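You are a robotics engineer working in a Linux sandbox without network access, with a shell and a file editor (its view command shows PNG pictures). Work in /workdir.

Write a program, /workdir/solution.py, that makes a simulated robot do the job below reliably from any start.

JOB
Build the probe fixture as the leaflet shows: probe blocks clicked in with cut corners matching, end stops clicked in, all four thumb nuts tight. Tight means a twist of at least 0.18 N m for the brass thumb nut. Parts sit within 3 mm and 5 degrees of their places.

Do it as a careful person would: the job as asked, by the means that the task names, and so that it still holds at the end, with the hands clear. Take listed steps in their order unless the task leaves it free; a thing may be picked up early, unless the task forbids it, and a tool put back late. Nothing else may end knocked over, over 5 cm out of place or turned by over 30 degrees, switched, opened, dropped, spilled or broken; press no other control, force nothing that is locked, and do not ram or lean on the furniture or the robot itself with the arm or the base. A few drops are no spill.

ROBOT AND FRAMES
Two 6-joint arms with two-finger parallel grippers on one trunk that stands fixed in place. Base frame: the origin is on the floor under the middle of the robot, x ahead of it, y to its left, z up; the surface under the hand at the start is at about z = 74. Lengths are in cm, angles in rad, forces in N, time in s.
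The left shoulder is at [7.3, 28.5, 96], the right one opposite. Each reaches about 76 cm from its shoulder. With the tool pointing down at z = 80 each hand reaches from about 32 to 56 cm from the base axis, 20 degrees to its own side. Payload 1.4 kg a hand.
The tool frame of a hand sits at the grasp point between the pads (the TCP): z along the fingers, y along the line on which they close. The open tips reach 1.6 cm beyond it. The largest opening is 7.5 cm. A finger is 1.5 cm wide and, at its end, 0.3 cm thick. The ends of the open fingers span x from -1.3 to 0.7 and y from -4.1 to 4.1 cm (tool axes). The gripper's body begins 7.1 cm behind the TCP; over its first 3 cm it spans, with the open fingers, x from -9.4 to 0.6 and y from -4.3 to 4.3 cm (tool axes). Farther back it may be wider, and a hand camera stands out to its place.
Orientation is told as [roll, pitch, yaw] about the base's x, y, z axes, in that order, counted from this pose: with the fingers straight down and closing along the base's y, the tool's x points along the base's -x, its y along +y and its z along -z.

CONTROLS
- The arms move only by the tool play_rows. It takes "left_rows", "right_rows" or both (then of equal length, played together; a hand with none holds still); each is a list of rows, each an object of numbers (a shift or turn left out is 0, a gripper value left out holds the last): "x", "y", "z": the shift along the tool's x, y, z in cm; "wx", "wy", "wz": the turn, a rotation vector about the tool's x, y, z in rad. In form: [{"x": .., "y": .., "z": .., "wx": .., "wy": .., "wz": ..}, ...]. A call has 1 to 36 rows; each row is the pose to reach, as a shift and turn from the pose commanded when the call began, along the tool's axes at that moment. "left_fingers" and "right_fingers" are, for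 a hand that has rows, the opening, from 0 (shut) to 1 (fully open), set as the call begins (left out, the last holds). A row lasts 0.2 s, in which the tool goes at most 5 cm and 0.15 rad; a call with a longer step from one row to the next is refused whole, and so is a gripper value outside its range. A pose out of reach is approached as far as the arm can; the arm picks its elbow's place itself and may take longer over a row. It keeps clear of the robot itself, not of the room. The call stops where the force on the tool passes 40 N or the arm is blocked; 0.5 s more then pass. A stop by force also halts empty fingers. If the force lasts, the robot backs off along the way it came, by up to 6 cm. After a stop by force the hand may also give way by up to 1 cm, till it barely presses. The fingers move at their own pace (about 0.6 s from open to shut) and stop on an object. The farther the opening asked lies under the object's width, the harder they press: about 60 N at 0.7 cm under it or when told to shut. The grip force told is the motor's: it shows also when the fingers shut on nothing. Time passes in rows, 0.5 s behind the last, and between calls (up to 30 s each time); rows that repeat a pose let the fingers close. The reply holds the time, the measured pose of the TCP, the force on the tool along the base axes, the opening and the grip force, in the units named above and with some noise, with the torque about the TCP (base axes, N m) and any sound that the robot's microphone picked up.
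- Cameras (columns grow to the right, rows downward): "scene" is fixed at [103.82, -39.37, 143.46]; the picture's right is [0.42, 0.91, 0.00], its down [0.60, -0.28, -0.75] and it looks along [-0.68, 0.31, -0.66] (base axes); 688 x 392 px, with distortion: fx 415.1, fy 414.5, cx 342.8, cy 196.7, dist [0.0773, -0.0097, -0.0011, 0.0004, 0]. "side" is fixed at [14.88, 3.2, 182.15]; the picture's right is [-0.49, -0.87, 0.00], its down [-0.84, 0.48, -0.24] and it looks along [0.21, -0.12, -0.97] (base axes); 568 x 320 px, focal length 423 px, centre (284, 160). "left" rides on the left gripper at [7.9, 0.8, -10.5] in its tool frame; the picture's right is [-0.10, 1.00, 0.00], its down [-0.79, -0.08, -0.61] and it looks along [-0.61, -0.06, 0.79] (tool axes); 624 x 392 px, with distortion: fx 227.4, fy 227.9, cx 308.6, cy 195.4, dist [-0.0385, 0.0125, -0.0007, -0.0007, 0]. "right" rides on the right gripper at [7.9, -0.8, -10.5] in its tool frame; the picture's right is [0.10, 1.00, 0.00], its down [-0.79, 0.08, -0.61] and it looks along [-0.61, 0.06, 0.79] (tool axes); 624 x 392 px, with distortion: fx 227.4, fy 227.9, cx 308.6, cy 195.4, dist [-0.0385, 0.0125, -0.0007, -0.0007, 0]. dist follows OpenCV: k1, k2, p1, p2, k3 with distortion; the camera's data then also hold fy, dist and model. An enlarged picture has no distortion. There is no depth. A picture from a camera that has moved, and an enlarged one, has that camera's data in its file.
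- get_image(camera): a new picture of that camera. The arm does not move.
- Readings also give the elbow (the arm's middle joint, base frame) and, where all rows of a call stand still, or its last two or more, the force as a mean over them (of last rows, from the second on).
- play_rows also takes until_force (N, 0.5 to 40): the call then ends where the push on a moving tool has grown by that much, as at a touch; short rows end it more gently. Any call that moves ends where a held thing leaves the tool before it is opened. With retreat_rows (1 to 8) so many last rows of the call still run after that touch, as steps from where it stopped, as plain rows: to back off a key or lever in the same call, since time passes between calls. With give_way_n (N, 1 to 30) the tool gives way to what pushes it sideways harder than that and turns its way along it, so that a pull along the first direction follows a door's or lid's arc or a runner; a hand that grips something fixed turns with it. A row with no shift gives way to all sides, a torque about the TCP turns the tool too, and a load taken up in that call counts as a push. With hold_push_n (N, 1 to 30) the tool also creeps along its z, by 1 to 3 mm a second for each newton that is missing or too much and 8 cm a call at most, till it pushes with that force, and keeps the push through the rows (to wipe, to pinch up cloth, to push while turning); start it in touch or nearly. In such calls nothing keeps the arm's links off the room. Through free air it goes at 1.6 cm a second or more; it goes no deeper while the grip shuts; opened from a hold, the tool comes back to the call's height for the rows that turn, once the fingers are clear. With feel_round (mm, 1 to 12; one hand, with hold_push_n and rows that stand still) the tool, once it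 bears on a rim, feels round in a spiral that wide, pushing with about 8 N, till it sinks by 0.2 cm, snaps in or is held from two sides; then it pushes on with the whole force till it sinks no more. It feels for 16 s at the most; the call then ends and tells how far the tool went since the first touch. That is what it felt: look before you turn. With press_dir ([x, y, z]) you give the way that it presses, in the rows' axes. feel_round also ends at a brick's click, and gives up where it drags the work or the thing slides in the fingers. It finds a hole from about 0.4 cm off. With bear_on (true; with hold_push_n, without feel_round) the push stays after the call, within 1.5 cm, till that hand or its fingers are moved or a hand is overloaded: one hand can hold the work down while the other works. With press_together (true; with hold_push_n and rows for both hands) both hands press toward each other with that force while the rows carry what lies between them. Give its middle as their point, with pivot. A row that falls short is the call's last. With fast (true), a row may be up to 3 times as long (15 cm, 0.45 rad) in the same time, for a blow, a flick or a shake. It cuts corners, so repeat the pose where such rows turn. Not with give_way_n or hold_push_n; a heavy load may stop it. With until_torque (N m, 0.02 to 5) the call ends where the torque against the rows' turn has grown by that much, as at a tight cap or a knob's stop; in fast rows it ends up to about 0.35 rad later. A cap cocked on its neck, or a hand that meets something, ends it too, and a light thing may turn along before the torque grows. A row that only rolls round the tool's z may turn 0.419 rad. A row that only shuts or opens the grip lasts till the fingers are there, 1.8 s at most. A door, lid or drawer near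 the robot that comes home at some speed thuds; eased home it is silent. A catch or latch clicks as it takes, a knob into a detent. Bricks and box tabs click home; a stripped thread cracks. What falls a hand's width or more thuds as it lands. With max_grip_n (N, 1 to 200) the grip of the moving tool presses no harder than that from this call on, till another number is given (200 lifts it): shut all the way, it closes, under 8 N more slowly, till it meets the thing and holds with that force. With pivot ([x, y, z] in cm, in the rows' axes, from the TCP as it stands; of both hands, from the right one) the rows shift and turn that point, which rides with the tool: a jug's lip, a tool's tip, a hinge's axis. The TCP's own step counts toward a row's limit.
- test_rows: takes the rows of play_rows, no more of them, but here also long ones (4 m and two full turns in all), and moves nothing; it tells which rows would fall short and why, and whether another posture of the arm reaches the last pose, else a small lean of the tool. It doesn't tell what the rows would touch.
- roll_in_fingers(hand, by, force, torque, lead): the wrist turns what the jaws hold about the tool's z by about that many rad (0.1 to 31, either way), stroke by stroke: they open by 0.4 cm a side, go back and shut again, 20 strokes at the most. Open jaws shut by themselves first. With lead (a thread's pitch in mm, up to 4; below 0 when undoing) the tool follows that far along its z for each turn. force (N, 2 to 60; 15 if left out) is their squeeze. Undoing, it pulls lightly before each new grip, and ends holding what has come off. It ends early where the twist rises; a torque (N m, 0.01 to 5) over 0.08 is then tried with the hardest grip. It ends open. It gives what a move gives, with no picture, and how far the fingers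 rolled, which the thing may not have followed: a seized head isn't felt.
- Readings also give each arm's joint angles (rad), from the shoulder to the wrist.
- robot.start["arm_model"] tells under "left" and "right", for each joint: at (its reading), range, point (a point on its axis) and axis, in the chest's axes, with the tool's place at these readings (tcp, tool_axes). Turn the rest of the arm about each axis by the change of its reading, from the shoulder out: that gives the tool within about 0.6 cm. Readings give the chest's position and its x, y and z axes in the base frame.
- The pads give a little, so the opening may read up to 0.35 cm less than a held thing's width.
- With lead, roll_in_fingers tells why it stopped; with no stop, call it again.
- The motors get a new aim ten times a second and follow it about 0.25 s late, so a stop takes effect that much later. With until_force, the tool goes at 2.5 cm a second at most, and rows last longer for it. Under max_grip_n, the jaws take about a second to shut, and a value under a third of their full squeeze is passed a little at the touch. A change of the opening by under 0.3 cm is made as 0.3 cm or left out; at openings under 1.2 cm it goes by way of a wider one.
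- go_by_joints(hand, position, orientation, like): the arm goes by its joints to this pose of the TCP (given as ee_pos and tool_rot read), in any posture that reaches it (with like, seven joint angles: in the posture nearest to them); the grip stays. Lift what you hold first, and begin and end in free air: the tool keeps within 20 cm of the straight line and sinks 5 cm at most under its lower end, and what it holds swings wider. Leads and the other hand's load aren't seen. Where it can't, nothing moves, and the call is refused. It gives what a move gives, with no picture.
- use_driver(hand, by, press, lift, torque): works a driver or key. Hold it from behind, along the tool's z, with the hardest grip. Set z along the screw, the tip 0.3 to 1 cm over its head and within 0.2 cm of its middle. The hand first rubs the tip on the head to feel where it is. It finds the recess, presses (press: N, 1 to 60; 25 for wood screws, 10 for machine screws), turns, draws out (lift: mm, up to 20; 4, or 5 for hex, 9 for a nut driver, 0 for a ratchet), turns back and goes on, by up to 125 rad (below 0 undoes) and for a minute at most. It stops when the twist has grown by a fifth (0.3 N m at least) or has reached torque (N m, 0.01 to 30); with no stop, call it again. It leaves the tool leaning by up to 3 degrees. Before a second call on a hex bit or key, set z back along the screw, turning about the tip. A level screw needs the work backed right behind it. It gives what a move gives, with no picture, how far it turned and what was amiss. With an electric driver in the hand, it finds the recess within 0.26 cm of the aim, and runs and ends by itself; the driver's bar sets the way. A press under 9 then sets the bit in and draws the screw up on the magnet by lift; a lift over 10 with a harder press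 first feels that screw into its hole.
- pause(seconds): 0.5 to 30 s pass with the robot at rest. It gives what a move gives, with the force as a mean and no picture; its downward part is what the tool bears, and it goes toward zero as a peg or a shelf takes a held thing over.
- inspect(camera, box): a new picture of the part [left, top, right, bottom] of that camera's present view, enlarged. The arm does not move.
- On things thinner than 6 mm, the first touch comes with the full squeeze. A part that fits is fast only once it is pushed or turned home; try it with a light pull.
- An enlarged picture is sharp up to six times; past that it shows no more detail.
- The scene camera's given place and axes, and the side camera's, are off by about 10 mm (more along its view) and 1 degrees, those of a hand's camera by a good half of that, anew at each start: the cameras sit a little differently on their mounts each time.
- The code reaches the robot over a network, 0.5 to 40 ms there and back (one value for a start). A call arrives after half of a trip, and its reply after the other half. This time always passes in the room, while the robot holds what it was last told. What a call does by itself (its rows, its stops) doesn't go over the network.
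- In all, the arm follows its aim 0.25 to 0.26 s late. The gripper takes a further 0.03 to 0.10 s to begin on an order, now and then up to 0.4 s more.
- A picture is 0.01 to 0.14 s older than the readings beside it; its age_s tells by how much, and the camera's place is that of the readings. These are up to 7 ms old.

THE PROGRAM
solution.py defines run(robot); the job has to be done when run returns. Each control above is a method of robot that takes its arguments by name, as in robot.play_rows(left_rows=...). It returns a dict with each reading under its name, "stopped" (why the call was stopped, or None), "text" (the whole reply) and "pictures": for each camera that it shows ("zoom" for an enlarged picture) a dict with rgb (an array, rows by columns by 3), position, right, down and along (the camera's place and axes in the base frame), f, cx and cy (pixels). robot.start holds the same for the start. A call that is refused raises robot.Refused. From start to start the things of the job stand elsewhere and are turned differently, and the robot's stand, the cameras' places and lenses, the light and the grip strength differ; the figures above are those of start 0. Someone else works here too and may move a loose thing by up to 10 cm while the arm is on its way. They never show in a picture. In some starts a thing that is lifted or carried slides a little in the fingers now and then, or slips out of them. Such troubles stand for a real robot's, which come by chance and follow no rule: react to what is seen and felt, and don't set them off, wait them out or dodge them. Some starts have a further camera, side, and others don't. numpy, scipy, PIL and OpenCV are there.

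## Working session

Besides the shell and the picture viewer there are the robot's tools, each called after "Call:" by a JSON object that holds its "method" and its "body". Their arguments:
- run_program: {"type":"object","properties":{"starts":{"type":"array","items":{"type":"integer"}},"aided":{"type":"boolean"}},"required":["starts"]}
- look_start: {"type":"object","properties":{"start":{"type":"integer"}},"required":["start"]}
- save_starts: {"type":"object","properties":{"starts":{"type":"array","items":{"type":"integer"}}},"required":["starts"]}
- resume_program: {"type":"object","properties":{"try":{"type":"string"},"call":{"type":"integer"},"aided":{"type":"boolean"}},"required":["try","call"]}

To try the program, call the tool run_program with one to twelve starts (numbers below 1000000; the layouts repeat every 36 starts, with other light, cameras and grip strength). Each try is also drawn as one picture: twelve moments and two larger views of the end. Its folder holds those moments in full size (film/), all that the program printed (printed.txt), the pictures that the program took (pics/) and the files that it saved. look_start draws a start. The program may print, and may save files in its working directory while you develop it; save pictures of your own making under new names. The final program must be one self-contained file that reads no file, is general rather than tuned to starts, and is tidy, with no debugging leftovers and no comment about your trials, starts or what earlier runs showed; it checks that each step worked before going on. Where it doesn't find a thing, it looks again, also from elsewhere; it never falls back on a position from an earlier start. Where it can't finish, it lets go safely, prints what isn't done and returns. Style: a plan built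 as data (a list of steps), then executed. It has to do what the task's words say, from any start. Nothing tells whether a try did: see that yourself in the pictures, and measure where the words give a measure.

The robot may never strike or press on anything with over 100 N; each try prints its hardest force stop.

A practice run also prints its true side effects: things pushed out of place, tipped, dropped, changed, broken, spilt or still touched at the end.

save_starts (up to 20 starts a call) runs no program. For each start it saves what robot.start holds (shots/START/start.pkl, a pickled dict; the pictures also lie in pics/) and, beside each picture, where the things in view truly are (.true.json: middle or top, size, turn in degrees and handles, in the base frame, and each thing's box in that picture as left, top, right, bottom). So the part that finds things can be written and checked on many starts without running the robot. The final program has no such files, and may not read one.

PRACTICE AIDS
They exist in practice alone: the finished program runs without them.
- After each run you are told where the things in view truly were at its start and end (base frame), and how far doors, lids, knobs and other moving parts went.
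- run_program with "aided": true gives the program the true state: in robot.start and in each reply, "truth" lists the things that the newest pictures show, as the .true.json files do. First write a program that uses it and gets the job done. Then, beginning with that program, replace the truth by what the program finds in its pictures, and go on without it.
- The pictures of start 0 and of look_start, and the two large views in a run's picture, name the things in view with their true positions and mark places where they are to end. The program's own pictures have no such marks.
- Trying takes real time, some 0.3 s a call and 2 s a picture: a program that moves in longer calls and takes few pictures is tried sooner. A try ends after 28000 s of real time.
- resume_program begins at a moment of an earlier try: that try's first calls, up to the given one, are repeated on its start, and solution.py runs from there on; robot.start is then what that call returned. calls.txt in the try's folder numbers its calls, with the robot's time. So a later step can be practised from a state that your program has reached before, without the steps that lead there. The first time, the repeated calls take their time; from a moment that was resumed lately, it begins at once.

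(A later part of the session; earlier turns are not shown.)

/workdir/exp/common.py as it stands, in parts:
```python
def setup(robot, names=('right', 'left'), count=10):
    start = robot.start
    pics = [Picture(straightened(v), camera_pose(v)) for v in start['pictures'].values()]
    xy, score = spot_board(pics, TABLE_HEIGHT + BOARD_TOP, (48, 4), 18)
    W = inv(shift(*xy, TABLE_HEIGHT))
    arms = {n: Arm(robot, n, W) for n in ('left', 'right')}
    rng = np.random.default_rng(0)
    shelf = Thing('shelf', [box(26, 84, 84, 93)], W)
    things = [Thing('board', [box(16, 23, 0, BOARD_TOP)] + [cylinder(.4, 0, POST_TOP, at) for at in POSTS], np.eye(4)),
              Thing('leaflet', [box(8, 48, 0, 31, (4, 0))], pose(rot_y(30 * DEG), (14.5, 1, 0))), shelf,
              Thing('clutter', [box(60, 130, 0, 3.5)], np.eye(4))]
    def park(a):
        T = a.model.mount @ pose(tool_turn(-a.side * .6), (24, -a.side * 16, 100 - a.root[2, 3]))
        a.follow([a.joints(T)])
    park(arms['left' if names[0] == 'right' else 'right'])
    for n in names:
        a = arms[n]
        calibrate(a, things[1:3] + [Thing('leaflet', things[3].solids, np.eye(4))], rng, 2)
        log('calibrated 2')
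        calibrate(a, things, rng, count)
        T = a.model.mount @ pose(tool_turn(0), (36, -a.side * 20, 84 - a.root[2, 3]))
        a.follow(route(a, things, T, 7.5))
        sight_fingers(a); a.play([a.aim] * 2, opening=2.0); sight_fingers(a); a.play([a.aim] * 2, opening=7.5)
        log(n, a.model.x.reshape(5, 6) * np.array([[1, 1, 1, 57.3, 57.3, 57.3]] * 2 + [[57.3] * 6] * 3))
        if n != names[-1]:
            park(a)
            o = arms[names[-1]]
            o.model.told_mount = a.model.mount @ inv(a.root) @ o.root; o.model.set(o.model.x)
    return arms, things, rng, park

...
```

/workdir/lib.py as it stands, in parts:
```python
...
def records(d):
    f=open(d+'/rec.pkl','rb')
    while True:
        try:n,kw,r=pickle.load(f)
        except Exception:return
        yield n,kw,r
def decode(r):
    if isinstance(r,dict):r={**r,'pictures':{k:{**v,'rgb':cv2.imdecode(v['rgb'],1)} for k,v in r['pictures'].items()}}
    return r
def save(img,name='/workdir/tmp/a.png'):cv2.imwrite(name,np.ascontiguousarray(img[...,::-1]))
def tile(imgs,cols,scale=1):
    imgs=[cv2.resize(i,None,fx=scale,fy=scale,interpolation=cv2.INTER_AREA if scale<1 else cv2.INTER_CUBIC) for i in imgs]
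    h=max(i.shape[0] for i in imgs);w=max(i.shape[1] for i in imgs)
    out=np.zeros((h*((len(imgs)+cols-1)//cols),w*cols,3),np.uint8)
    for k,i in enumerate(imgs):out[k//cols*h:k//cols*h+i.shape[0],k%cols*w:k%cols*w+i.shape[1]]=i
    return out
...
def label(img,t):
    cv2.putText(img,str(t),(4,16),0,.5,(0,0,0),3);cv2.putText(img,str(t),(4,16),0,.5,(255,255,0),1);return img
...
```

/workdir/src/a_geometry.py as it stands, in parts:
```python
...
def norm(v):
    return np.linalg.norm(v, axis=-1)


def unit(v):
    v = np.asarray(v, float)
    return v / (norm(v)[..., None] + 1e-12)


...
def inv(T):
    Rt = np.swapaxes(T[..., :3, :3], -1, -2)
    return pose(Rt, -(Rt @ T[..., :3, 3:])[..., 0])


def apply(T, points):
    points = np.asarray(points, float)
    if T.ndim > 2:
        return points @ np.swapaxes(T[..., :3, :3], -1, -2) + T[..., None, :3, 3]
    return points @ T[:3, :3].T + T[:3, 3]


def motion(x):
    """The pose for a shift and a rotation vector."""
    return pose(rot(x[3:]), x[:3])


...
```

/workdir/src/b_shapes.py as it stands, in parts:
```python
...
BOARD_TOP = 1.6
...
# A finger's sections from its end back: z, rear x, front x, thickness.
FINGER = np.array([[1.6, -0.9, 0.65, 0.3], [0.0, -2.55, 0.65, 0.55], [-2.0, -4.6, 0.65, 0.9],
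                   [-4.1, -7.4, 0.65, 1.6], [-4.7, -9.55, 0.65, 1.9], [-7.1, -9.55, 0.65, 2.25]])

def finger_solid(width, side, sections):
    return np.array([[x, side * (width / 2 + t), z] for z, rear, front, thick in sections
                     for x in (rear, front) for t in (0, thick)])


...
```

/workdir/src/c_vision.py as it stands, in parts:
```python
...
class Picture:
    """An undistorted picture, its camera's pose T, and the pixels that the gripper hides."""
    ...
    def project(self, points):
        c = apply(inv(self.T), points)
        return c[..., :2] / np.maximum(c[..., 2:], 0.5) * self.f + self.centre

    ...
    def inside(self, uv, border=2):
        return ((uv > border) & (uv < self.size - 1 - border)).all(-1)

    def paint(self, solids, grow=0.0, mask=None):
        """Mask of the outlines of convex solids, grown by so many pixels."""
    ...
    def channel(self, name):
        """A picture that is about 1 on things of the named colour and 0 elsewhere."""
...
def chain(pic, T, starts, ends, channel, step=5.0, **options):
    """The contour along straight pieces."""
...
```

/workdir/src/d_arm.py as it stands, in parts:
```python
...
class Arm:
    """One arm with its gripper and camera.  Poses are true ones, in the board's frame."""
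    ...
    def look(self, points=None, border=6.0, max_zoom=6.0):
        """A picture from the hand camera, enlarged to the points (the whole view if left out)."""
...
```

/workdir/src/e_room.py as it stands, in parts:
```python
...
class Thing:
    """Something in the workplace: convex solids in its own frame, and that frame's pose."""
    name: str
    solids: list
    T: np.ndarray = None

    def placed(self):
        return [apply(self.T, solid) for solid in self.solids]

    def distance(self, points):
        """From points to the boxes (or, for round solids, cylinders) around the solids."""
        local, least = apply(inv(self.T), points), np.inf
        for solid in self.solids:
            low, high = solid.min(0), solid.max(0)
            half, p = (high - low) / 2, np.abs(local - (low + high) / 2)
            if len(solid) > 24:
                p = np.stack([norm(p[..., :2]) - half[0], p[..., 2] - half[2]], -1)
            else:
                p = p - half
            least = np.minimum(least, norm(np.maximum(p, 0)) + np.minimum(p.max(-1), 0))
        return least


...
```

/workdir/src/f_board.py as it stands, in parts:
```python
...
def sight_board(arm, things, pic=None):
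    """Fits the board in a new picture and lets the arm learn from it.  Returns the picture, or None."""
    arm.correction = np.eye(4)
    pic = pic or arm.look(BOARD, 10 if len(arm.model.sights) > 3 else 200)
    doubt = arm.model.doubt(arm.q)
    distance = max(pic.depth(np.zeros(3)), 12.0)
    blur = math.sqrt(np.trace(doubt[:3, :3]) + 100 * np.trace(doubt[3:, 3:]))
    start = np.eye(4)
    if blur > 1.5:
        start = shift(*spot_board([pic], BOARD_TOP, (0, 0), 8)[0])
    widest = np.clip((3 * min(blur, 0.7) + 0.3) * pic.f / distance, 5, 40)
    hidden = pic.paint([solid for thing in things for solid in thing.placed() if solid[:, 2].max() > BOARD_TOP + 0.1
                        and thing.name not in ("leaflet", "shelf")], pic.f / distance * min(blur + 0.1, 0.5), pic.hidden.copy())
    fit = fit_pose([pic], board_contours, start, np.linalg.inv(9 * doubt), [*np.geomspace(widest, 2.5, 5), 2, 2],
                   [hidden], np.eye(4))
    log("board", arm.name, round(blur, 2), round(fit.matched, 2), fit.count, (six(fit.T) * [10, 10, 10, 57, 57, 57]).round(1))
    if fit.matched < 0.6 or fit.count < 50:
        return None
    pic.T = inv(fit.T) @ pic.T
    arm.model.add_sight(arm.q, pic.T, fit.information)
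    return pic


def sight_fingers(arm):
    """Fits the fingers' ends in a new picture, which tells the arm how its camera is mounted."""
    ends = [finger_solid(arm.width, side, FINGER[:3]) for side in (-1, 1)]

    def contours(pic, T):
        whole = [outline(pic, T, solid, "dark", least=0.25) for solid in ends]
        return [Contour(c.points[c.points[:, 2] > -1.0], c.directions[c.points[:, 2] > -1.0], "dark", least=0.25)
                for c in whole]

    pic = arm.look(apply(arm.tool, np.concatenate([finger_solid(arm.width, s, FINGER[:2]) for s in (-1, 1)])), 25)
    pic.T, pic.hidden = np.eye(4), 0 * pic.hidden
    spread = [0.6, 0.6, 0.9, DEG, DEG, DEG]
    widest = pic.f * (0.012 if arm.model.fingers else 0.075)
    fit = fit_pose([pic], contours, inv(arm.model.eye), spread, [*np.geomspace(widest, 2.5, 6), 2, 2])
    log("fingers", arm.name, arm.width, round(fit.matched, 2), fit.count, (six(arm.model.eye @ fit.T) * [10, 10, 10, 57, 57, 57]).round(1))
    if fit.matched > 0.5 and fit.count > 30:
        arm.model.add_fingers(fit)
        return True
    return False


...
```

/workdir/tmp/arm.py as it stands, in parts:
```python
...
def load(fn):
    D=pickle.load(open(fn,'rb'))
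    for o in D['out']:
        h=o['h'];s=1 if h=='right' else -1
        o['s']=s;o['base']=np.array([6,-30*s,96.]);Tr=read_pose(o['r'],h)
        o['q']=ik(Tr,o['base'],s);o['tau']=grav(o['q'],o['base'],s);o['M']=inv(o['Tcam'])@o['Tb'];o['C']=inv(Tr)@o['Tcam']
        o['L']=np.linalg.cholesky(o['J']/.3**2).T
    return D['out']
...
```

Call:
{"method": "run_program", "body": {"starts": [21]}}

```text
start 21: the program ran to its end; ended at 178 s after 140 calls; force stops 0; side effects: none; picture: runs/013_start21/film.png
truly, at the start (base frame, cm): white floating plate middle [37.6, 28.2, 75.3], turned 6.0 degrees; steel spring middle [62.2, -31.2, 75.3], turned -172.0 degrees; steel spring middle [55.8, -30.3, 75.3], turned -112.0 degrees; steel spring middle [26.2, -8.8, 75.3], turned -50.0 degrees; steel spring middle [27.8, -47.1, 75.3], turned -31.0 degrees; red probe block middle [46.0, -32.3, 76.3], turned -90.0 degrees; yellow probe block middle [23.2, -0.1, 75.5], turned -102.0 degrees; blue probe block middle [46.0, -26.8, 76.3], turned -90.0 degrees; green probe block middle [33.3, -47.3, 75.5], turned -35.0 degrees; brass thumb nut middle [27.1, -14.7, 75.0], turned -72.0 degrees; orange end stop middle [40.2, -21.3, 75.8], turned -90.0 degrees; brass thumb nut middle [32.5, -25.9, 75.7], turned 122.0 degrees; orange end stop middle [40.2, -26.8, 75.8], turned -90.0 degrees; brass thumb nut middle [29.8, -32.3, 75.7], turned -90.0 degrees; orange end stop middle [40.2, -32.3, 75.8], turned -90.0 degrees; brass thumb nut middle [41.3, -50.0, 75.0], turned 70.0 degrees
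truly, at the end (base frame, cm): white floating plate middle [37.6, 28.2, 75.3], turned 6.0 degrees; steel spring middle [62.2, -31.2, 75.3], turned -172.0 degrees; steel spring middle [55.8, -30.3, 75.3], turned -112.0 degrees; steel spring middle [26.2, -8.8, 75.3], turned -50.0 degrees; steel spring middle [27.8, -47.1, 75.3], turned -31.0 degrees; red probe block middle [46.0, -32.3, 76.3], turned -90.0 degrees; yellow probe block middle [23.2, -0.1, 75.5], turned -102.0 degrees; blue probe block middle [46.0, -26.8, 76.3], turned -90.0 degrees; green probe block middle [33.3, -47.3, 75.5], turned -35.0 degrees; brass thumb nut middle [27.1, -14.7, 75.0], turned -72.0 degrees; orange end stop middle [40.2, -21.3, 75.8], turned -90.0 degrees; brass thumb nut middle [32.5, -25.9, 75.7], turned 122.0 degrees; orange end stop middle [40.2, -26.8, 75.8], turned -90.0 degrees; brass thumb nut middle [29.8, -32.3, 75.7], turned -90.0 degrees; orange end stop middle [40.2, -32.3, 75.8], turned -90.0 degrees; brass thumb nut middle [41.3, -50.0, 75.0], turned 70.0 degrees
```

```bash
cd /workdir && cat $(ls -d runs/* | tail -1)/log.txt
```

```text
[3 4s] board left 7.66 0.98 122 [ 0.9 -1.8 17.  -4.7  0.1 -0.5]
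[5 5s] board left 0.4 0.99 167 [-3.1  1.3 -1.1  0.6 -0.1 -0.2]
[5 5s] calibrated 2
[7 8s] board left 0.91 0.99 81 [-5.5 -3.7  0.3 -0.6 -1.  -0.2]
[9 11s] board left 0.67 0.98 171 [ 1.   6.  -0.4  0.6 -1.6  0.8]
[11 14s] board left 0.36 0.79 142 [ 3.4  2.2  1.1 -0.6 -0.3 -0.2]
[13 16s] board left 0.3 0.88 225 [ 0.2 -2.1  0.3 -0.3 -0.1  0.1]
[15 21s] board left 0.21 0.98 128 [ 1.  -1.1  1.   0.3 -0.1 -0.2]
[17 24s] board left 0.14 1.0 259 [-1.  -1.2  1.2  0.5 -0.3  0.2]
[19 26s] board left 0.13 0.0 0 [0. 0. 0. 0. 0. 0.]
[21 28s] board left 0.12 0.0 0 [0. 0. 0. 0. 0. 0.]
[23 30s] board left 0.16 0.0 0 [0. 0. 0. 0. 0. 0.]
[25 32s] board left 0.13 0.0 0 [0. 0. 0. 0. 0. 0.]
[27 34s] board left 0.13 0.0 0 [0. 0. 0. 0. 0. 0.]
[29 36s] board left 0.13 0.94 154 [-0.2  0.9  1.  -0.   0.1 -0. ]
[31 44s] board left 0.17 0.0 0 [0. 0. 0. 0. 0. 0.]
[33 50s] board left 0.14 1.0 102 [-0.2 -1.9  2.2  0.1 -0.5 -0.2]
[35 55s] fingers left 7.5 0.53 90 [ 0.6  0.7 -5.8  0.2 -0.8 -0.3]
[37 56s] fingers left 1.98 0.63 125 [ 0.9  0.4 -0.4  0.2 -1.1  0.4]
[38 58s] left [[ 1.16 -2.08  0.06  0.31 -0.65 -0.79]
 [-0.3  -0.4   0.89  0.56  0.2  -0.18]
 [ 0.   -0.46  0.53  2.41  2.28  0.86]
 [ 0.    0.03  0.03  0.37  0.87  0.  ]
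 [ 0.   -0.    0.    0.23 -0.03  0.03]]
[41 63s] board right 7.18 0.97 147 [ 17.5  -6.7 -13.9  -1.8   0.1  -1.4]
[43 65s] board right 0.44 0.82 137 [-1.6  2.3  3.4 -0.2 -0.  -0. ]
[43 65s] calibrated 2
[45 68s] board right 1.09 0.94 79 [ 0.1  3.2 12.1  2.7 -2.2 -0.3]
[47 72s] board right 0.67 1.0 135 [ 6.1 -0.5  3.8  0.1 -0.8 -0.4]
[49 77s] board right 0.43 0.0 0 [0. 0. 0. 0. 0. 0.]
[51 81s] board right 0.39 0.96 133 [ 1.1 -3.3 -3.5  0.  -0.4 -0.4]
[53 84s] board right 0.3 0.0 0 [0. 0. 0. 0. 0. 0.]
[55 86s] board right 0.26 0.0 0 [0. 0. 0. 0. 0. 0.]
[57 87s] board right 0.27 0.0 0 [0. 0. 0. 0. 0. 0.]
[59 91s] board right 0.33 0.75 236 [ 3.4  1.7  2.7  0.8  0.6 -0.4]
[61 94s] board right 0.17 0.93 114 [-2.9  3.6 -1.  -0.1  0.5  0.3]
[63 95s] board right 0.14 0.0 0 [0. 0. 0. 0. 0. 0.]
[65 101s] board right 0.19 0.93 143 [ 0.6 -3.5  0.6 -0.2 -0.8 -0.1]
[67 104s] board right 0.16 0.0 0 [0. 0. 0. 0. 0. 0.]
[69 106s] board right 0.15 0.0 0 [0. 0. 0. 0. 0. 0.]
[71 107s] board right 0.17 0.0 0 [0. 0. 0. 0. 0. 0.]
[73 108s] board right 0.15 0.81 157 [ 0.8 -3.1 -0.   0.5 -0.5 -0.1]
[75 110s] board right 0.13 0.86 156 [-0.6 -0.9  1.   0.3 -0.3 -0. ]
[77 116s] fingers right 7.5 0.55 92 [ 0.8 -1.9 -3.5 -0.5 -1.  -0.1]
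[79 117s] fingers right 1.98 0.66 127 [ 1.2 -0.4 -0.7 -0.4 -1.3 -0.2]
[80 119s] right [[-0.57 -0.3   0.28 -0.32 -1.3   0.17]
 [-0.05 -0.55 -0.48  0.46 -0.14  0.61]
 [ 0.    1.88  0.03  0.09 -2.42 -2.47]
 [ 0.   -0.01 -0.11  0.57  0.88 -0.01]
 [ 0.    0.    0.    0.17  0.23 -0.08]]
[82 124s] board right 0.11 1.0 279 [-1.3  0.8 -0.2 -0.  -0.1  0.2]
[88 131s] board right 0.11 0.84 273 [ 0.9 -2.1  0.4  0.2  0.1 -0.3]
[94 138s] board right 0.1 0.79 265 [ 0.8  0.2 -0.3 -0.3 -0.2  0. ]
[100 146s] board right 0.1 0.86 265 [-0.5 -0.1  0.8  0.4  0.1  0.1]
[106 152s] board right 0.09 0.86 291 [ 0.2  1.3  0.  -0.4  0.1  0.1]
[112 156s] board right 0.09 0.96 311 [-0.7  1.7  0.3 -0.1 -0.5  0.2]
```

```bash
cd /workdir && rm -f tmp/a.png; OMP_NUM_THREADS=1 python3 - <<'E'
exec(open('lib.py').read())
R=[(i,n,kw,r) for i,(n,kw,r) in enumerate(records('runs/013_start21'))]
print(R[2][3]['text'])
ims=[label(decode(R[i][3])['pictures']['zoom']['rgb'],i) for i in (3,7,13,19,31,35,37,45,49,59,77,79)]
save(tile(ims,3,.9))
E
```

```text
t: 3.8
left_ee_pos: [31.47, 2.83, 96.89]
left_tool_rot: [-0.178, 0.037, 0.276]
left_force: [1.9, -1.9, 0.5]
left_wrist_torque: [0.1, 0.01, -0.07]
left_gripper_width: 7.5
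left_gripper_force: 0.0
left_joint angles: [0.661, 0.358, 0.0, 1.466, 1.196, 1.436, 0.949]
left_elbow: [14.89, 23.11, 120.72]
right_ee_pos: [30.0, -46.09, 99.87]
right_tool_rot: [-0.003, -0.002, -0.602]
right_force: [-1.4, -0.4, -0.2]
right_wrist_torque: [-0.03, -0.03, -0.03]
right_gripper_width: 7.5
right_gripper_force: 0.1
right_joint angles: [-0.59, 0.236, 0.0, 1.487, 1.417, 1.574, 0.012]
right_elbow: [12.8, -34.52, 121.7]
left joints allow a turn about the tool's z of: [3.142, -1.047]
chest position: [0.01, 0.01, 95.99]
chest axes: [[1.0, 0.0, 0.0], [0.0, 1.0, 0.0], [0.0, 0.0, 1.0]]
```

View /workdir/tmp/a.png

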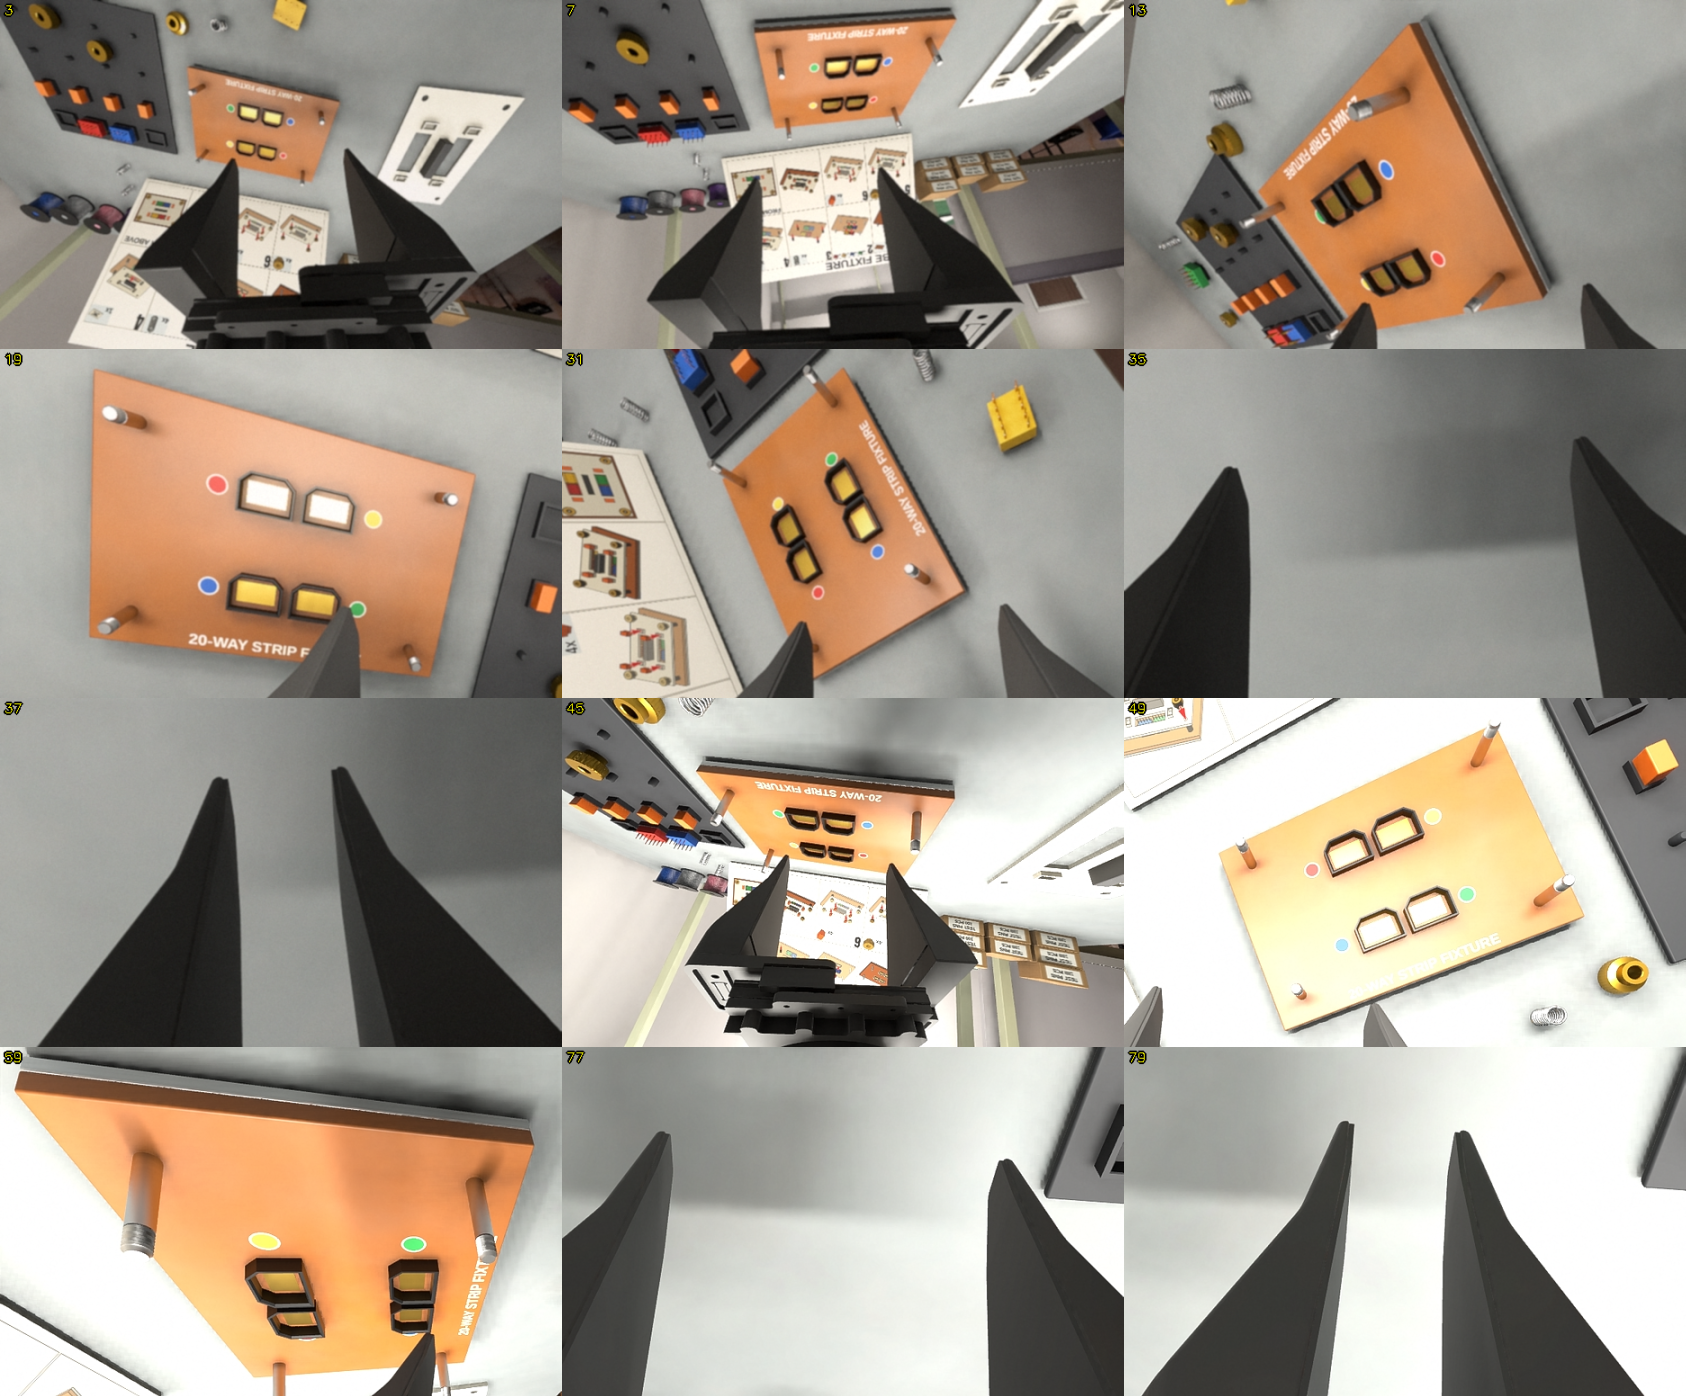

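```bash
cd /workdir && rm -f tmp/a.png; cat > tmp/fing.py <<'E'
exec(open('lib.py').read())
from scipy.optimize import least_squares
R=list(records('runs/013_start21'))
class Fake:start=decode(R[0][2])
data=[]
for i,h in ((35,'left'),(37,'left'),(77,'right'),(79,'right')):
    a=Arm(Fake,h,np.eye(4));r=decode(R[i][2]);w=R[i-1][2][h+'_gripper_width']
    p=Picture(r['pictures']['zoom'],np.eye(4));v=p.channel('rgb').max(2)
    from_bg=cv2.medianBlur(v.astype(np.uint8),3)
    thr=(np.percentile(v[-40:],10)+np.percentile(v[:60],30))/2
    m=(v<thr).astype(np.uint8)
    cs=[c[:,0].astype(float) for c in cv2.findContours(m,cv2.RETR_EXTERNAL,cv2.CHAIN_APPROX_NONE)[0] if len(c)>300 and c[:,0,1].max()>380]
    cs=[c[p.inside(c,4)] for c in cs]
    data.append((h,w,p,a.model.eye,sorted(cs,key=lambda c:c[:,0].mean())))
def model(g,w,side):
    zk,t0,tk,t2,r0,rs=g
    z=np.array([1.6,zk,-4.]);t=np.array([t0,tk,t2]);rear=r0-(1.6-z)*rs
    out=np.c_[np.full(3,.7),side*(w/2+t),z]
    inn=np.array([[.7,side*w/2,1.6],[r0,side*w/2,1.6],[rear[2],side*w/2,-4]])
    return np.r_[out[::-1],inn]
def res(x):
    o=[]
    for h,w,p,eye,cs in data:
        p.T=eye@motion(x[6:12] if h=='left' else x[12:])
        for c,side in zip(cs,(-1,1)):
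            P=p.project(model(x[:6],w,side));A,B=P[:-1],P[1:]
            t=np.clip(((c[:,None]-A)*(B-A)).sum(-1)/((B-A)**2).sum(-1),0,1)
            D=c[:,None]-A-t[...,None]*(B-A);k=norm(D).argmin(1)
            d=D[np.arange(len(c)),k];e=unit(B-A)[k]
            o.append(((d[:,0]*e[:,1]-d[:,1]*e[:,0])*side-.4)[::3])
    return np.r_[np.concatenate(o),(x[6:]/np.tile([.5,.5,.9,.01,.01,.01],2))*2]
x=np.r_[-.3,.3,.5,1.8,-.9,1.02,0,0,.5,0,0,0,0,0,0,0,0,0]
s=least_squares(res,x);s=least_squares(res,s.x,loss='soft_l1');print(s.x[:6],s.x[6:].reshape(2,6)*[1,1,1,57,57,57],res(s.x).std())
ims=[]
for h,w,p,eye,cs in data:
    p.T=eye@motion(s.x[6:12] if h=='left' else s.x[12:]);im=(255*(p.rgb/255.)**.5).astype(np.uint8)
    for side in(-1,1):
        cv2.polylines(im,[(p.project(model(s.x[:6],w,side))*16).astype(np.int32)],False,(255,0,255),1,cv2.LINE_AA,4)
        cv2.polylines(im,[(p.project([[.7,side*w/2,1.6],[.7,side*w/2,-4]])*16).astype(np.int32)],False,(0,255,0),1,cv2.LINE_AA,4)
    ims.append(im)
save(tile(ims,2,1.2))
E
OMP_NUM_THREADS=1 python3 tmp/fing.py
```

```text
[ 2.    2.95 -0.09  2.07 -0.34  0.73] [[-0.28 -0.38  0.47  1.07 -0.08  0.09]
 [-0.18 -0.45 -0.9   1.34  0.51  0.03]] 3.3799942402129033
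```

View /workdir/tmp/a.png

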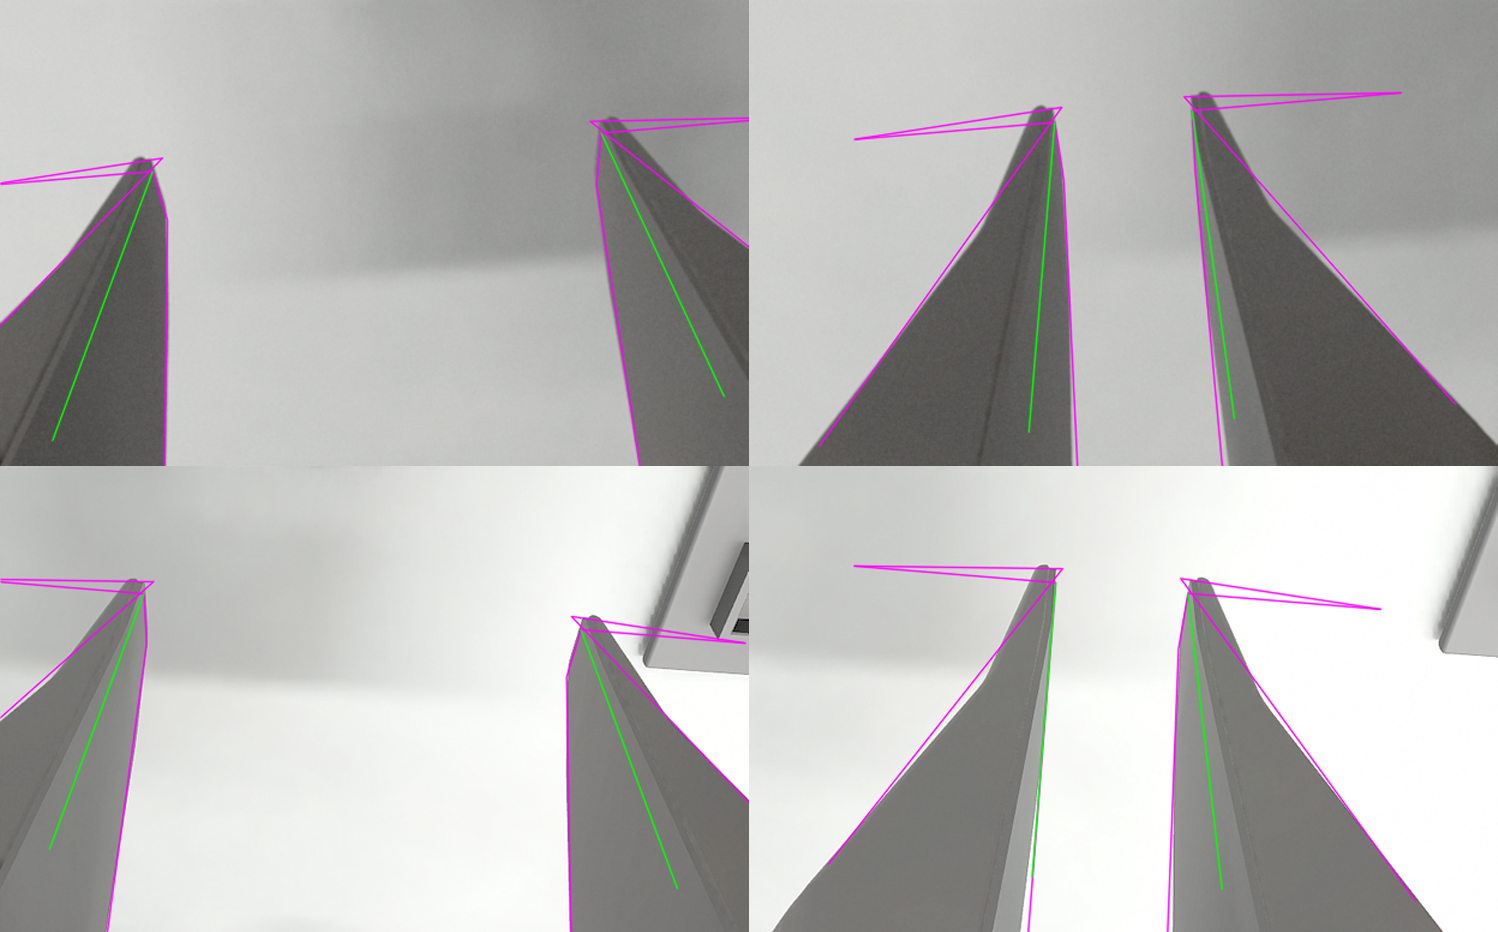

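```bash
cd /workdir && rm -f tmp/a.png; python3 - <<'E'
s=open('tmp/fing.py').read()
a=s.index('def model(');
s=s[:a]+'''
def model(g,w,side):
    zk,t0,tk,t2,r0,rs,fs,toe,gap,toex=g
    z=np.array([1.6,zk,-3.]);t=np.array([t0,tk,t2]);rear=r0-(1.6-z)*rs;front=.7+(1.6-z)*fs;w=w+gap
    out=np.c_[front,side*(w/2+t),z]
    inn=np.array([[.7,side*w/2,1.6],[r0,side*(w/2+toex*(.7-r0)),1.6],[rear[2],side*(w/2+toe*4.6+toex*(front[2]-rear[2])),-3]])
    return np.r_[out[::-1],inn],np.array([[.7,side*w/2,1.6],[front[2],side*(w/2+toe*4.6),-3]])
# hand-read points of the front inner edge (montage pixels)
hand={(2,-1):[(60,752)],(2,1):[(683,808)],(3,-1):[(1003,882)],(3,1):[(1236,900)],(1,1):[(1268,420)],(0,1):[(720,330)]}
def res(x):
    o=[]
    for n,(h,w,p,eye,cs) in enumerate(data):
        p.T=eye@motion(x[10:16] if h=='left' else x[16:])
        for c,side in zip(cs,(-1,1)):
            M,F=model(x[:10],w,side)
            P=p.project(M);A,B=P[:-1],P[1:];c=c[c[:,1]<340]
            t=np.clip(((c[:,None]-A)*(B-A)).sum(-1)/((B-A)**2).sum(-1),0,1)
            D=c[:,None]-A-t[...,None]*(B-A);k=norm(D).argmin(1)
            d=D[np.arange(len(c)),k];e=unit(B-A)[k]
            o.append((np.sign((d[:,0]*e[:,1]-d[:,1]*e[:,0])*side)*norm(d))[::3])
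            for u in hand.get((n,side),[]):
                u=(np.array(u)-[749*(n%2),466*(n//2)])/1.2;P=p.project(F);e=unit(P[1]-P[0]);d=u-P[0];o.append([2*(d[0]*e[1]-d[1]*e[0])])
    return np.r_[np.concatenate(o),(x[10:]/np.tile([.5,.5,.9,.01,.01,.01],2))*3,(x[:10]-x0[:10])/[.2,.03,.1,.3,.2,.1,.05,.03,.05,.01]]
x0=np.r_[-.7,.3,.6,1.6,-.9,1.02,0,0,0,0, -.3,-.4,.89,.01,0,0,-.05,-.55,-.48,.008,0,.01]
s=least_squares(res,x0,loss='soft_l1');print(s.x[:10].round(3).tolist(),s.x[10:].reshape(2,6)*[1,1,1,57,57,57],res(s.x).std())
ims=[]
for h,w,p,eye,cs in data:
    p.T=eye@motion(s.x[10:16] if h=='left' else s.x[16:]);im=(255*(p.rgb/255.)**.5).astype(np.uint8)
    for side in(-1,1):
        for M,col in zip(model(s.x[:10],w,side),((255,0,255),(0,255,0))):
            cv2.polylines(im,[(p.project(M)*16).astype(np.int32)],False,col,1,cv2.LINE_AA,4)
    ims.append(im)
save(tile(ims,2,1.0))
'''
open('tmp/fing.py','w').write(s)
E
OMP_NUM_THREADS=1 python3 tmp/fing.py
```

```text
[-0.492, 0.212, 0.826, 2.255, -0.803, 1.113, -0.217, 0.076, -0.012, -0.007] [[-0.19 -0.25  0.94  0.91 -0.31 -0.31]
 [-0.26 -0.58 -0.43  0.08  0.69  0.77]] 2.9355916316789332
```

View /workdir/tmp/a.png

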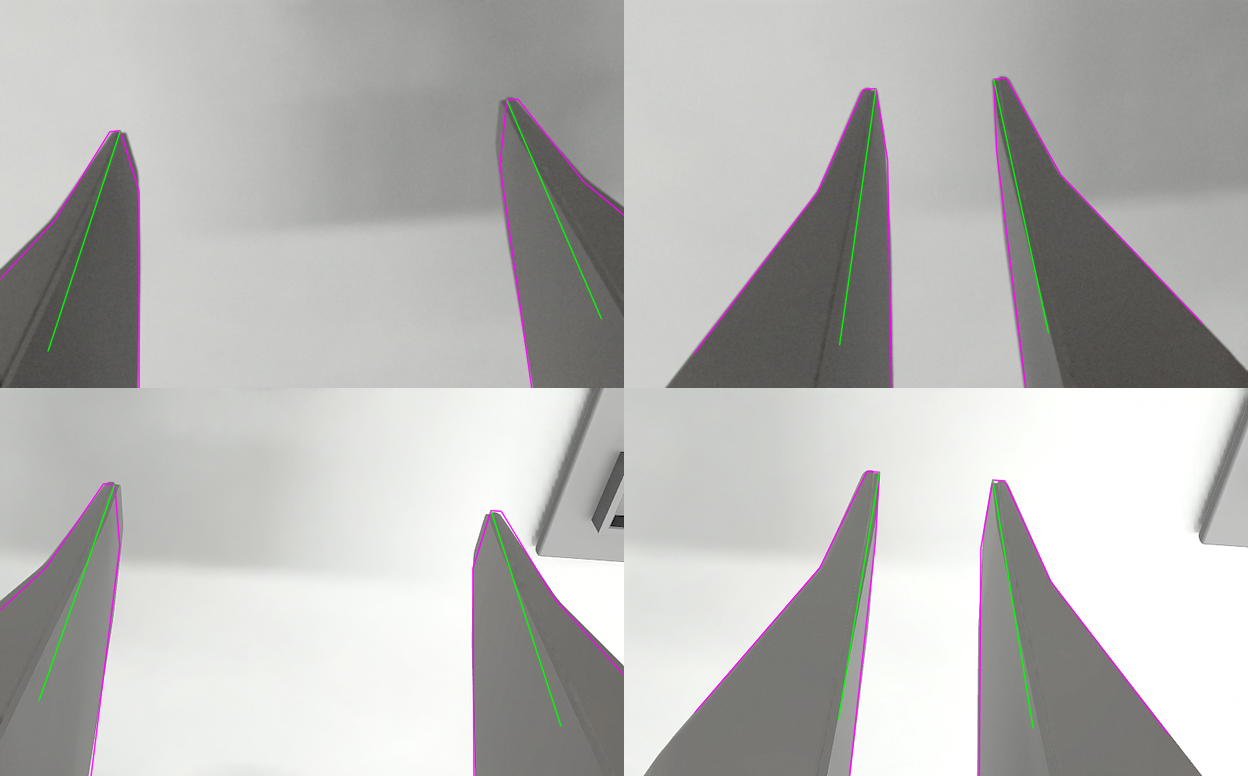

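```bash
cd /workdir && python3 - <<'E'
s=open('tmp/fing.py').read()
a=s.index('\ndef model(');
s=s[:a]+'''
def fitline(P):
    m=P.mean(0);d=np.linalg.svd(P-m,full_matrices=False)[2][0];n=np.array([-d[1],d[0]]);return np.r_[n,-n@m]
def meet(a,b):
    x=np.cross(a,b);return x[:2]/x[2]
K={}
for h,w,p,eye,cs in data:
    for c,side in zip(cs,(-1,1)):
        top=c[:,1].min();tip=c[c[:,1]<=top+1].mean(0);tip[1]=top-.5
        rows=np.arange(top+4,min(top+200,370))
        xs=[c[c[:,1]==r,0] for r in rows]
        out=np.array([(x.min()-.5 if side<0 else x.max()+.5,r) for x,r in zip(xs,rows) if len(x) and np.ptp(x)>4])
        inn=np.array([(x.max()+.5 if side<0 else x.min()-.5,r) for x,r in zip(xs,rows) if len(x)])
        def two(P):
            best=None
            for k in range(25,len(P)-12):
                a,b=fitline(P[:k-2]),fitline(P[k+2:]);e=np.r_[P[:k]@a[:2]+a[2],P[k:]@b[:2]+b[2]].std()
                if best is None or e<best[0]:best=(e,a,b)
            return best[1:]
        o1,o2=two(out);i1,i2=two(inn);hor=np.array([0,1,-tip[1]])
        pts=dict(tipin=meet(i1,hor),tipout=meet(o1,hor),kink=meet(o1,o2),rear=meet(i1,i2))
        for k,v in pts.items():K.setdefault((h,k),[]).append((side,w,(v-p.centre)/p.f))
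        for k,l in dict(o2=o2,i2=i2).items():K.setdefault((h,k),[]).append((side,w,np.r_[l[:2]*p.f,l[:2]@p.centre+l[2]]))
for h,eye in (('left',data[0][3]),('right',data[2][3])):
    names=['tipin','tipout','kink','rear']
    def res(x):
        E=inv(eye@motion(x[:6]));o=[]
        for n,P in zip(names,x[6:].reshape(-1,3)):
            for side,w,u in K[h,n]:
                c=apply(E,P*[1,side,1]+[0,side*w/2,0]);o.append((c[:2]/c[2]-u)*500*(1 if n!='rear' or w>5 else [1,.1]))
        return np.r_[np.concatenate(o),x[:6]/[.5,.5,.9,.003,.003,.003],(x[6:9:2]-[.7,1.6])*100]
    s=least_squares(res,np.r_[np.zeros(6),.7,0,1.6,.7,.3,1.6,.7,.6,-.7,-.9,0,1.6]);print(h,s.x[:6]*[1,1,1,57,57,57],res(s.x).std());print(s.x[6:].reshape(-1,3))
    R_=(eye@motion(s.x[:6]))[:3,:3]
    for n in ('o2','i2'):
        N=np.array([unit(R_@l)*[1,side,1] for side,w,l in K[h,n]]);d=np.linalg.svd(N)[2][-1];print(n,d/d[2])
'''
open('tmp/fing2.py','w').write(s)
E
OMP_NUM_THREADS=1 python3 tmp/fing2.py
```

```text
left [-0.27 -0.39  0.55  0.02  0.    0.11] 0.6512541513137602
[[ 0.7  -0.01  1.6 ]
 [ 0.64  0.27  1.69]
 [ 0.58  0.78 -0.91]
 [-0.74  0.1   1.92]]
o2 [ 0.03 -0.44  1.  ]
i2 [0.67 0.02 1.  ]
right [-0.07 -0.55 -0.9   0.01  0.02  0.09] 1.126531492829863
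[[ 0.7   0.01  1.6 ]
 [ 0.69  0.28  1.62]
 [ 0.63  0.79 -1.04]
 [-0.85  0.14  2.01]]
o2 [-0.01 -0.42  1.  ]
i2 [ 1.02 -0.05  1.  ]
```

```bash
cd /workdir && python3 - <<'E'
s=open('src/b_shapes.py').read()
a=s.index('FINGER = ');b=s.index('def finger_solid')
s=s[:a]+'''FINGER = np.array([[1.6, -0.8, 0.7, 0.28], [-1.0, -3.5, 0.65, 0.79], [-4.2, -7.5, 0.65, 2.15],
                   [-4.7, -9.55, 0.65, 2.25], [-7.1, -9.55, 0.65, 2.25]])
# The rim of a finger's end as its own camera sees it, from the outer face round to the rear edge.
FINGER_RIM = np.array([[0.62, 1.1, -1.7], [0.62, 0.79, -1.0], [0.68, 0.28, 1.6], [0.7, 0.0, 1.6],
                       [-0.58, 0.0, 1.6], [-1.6, 0.0, 0.5]])


'''+s[b:]
open('src/b_shapes.py','w').write(s)
s=open('src/f_board.py').read()
a=s.index('    ends = [finger_solid');b=s.index('    pic.T, pic.hidden = np.eye(4)')
s=s[:a]+'''    rims = [((FINGER_RIM + [0, arm.width / 2, 0]) * [1, side, 1])[::-side] for side in (-1, 1)]

    def contours(pic, T):
        return [chain(pic, T, rim[:-1], rim[1:], "dark", 3.0, least=0.25) for rim in rims]

    pic = arm.look(apply(arm.tool, np.concatenate(rims)), 12 if arm.model.fingers else 25)
'''+s[b:]
s=s.replace('''    hidden = pic.paint([solid for thing in things for solid in thing.placed() if solid[:, 2].max() > BOARD_TOP + 0.1
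                        and thing.name not in ("leaflet", "shelf")], pic.f / distance * min(blur + 0.1, 0.5), pic.hidden.copy())
''','''    covers = [solid for thing in things if thing.solid for solid in thing.placed() if solid[:, 2].max() > BOARD_TOP + 0.1]
    hidden = pic.paint(covers, pic.f / distance * min(blur + 0.1, 0.5), pic.hidden.copy())
''')
open('src/f_board.py','w').write(s)
s=open('src/e_room.py').read()
s=s.replace('''    T: np.ndarray = None

    def placed''','''    T: np.ndarray = None
    solid: bool = True  # False for a zone that is merely kept clear of

    def placed''')
open('src/e_room.py','w').write(s)
s=open('exp/common.py').read()
s=s.replace("84, 93)], W)","84, 93)], W, False)").replace("(14.5, 1, 0)))","(14.5, 1, 0)), False)").replace("3.5)], np.eye(4))]","3.5)], np.eye(4), False)]").replace("things[1:3] + [Thing('leaflet', things[3].solids, np.eye(4))]","things").replace("opening=2.0","opening=2.4")
open('exp/common.py','w').write(s)
E
rm -f tmp/a.png; OMP_NUM_THREADS=1 python3 - <<'E'
exec(open('lib.py').read())
M=pickle.load(open('runs/013_start21/meas.pkl','rb'))
print([(i,m['what']) for i,m in enumerate(M) if m['what'] in('board','tray')])
ims=[label(M[i]['rgb'].copy(),i) for i in (1,2,6,7,8,9,11,12,13)]
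save(tile(ims,3,.9))
E
```

```text
[(0, 'board'), (5, 'board'), (10, 'board'), (15, 'board'), (20, 'board'), (25, 'board'), (30, 'tray'), (35, 'tray'), (40, 'tray'), (45, 'tray')]
```

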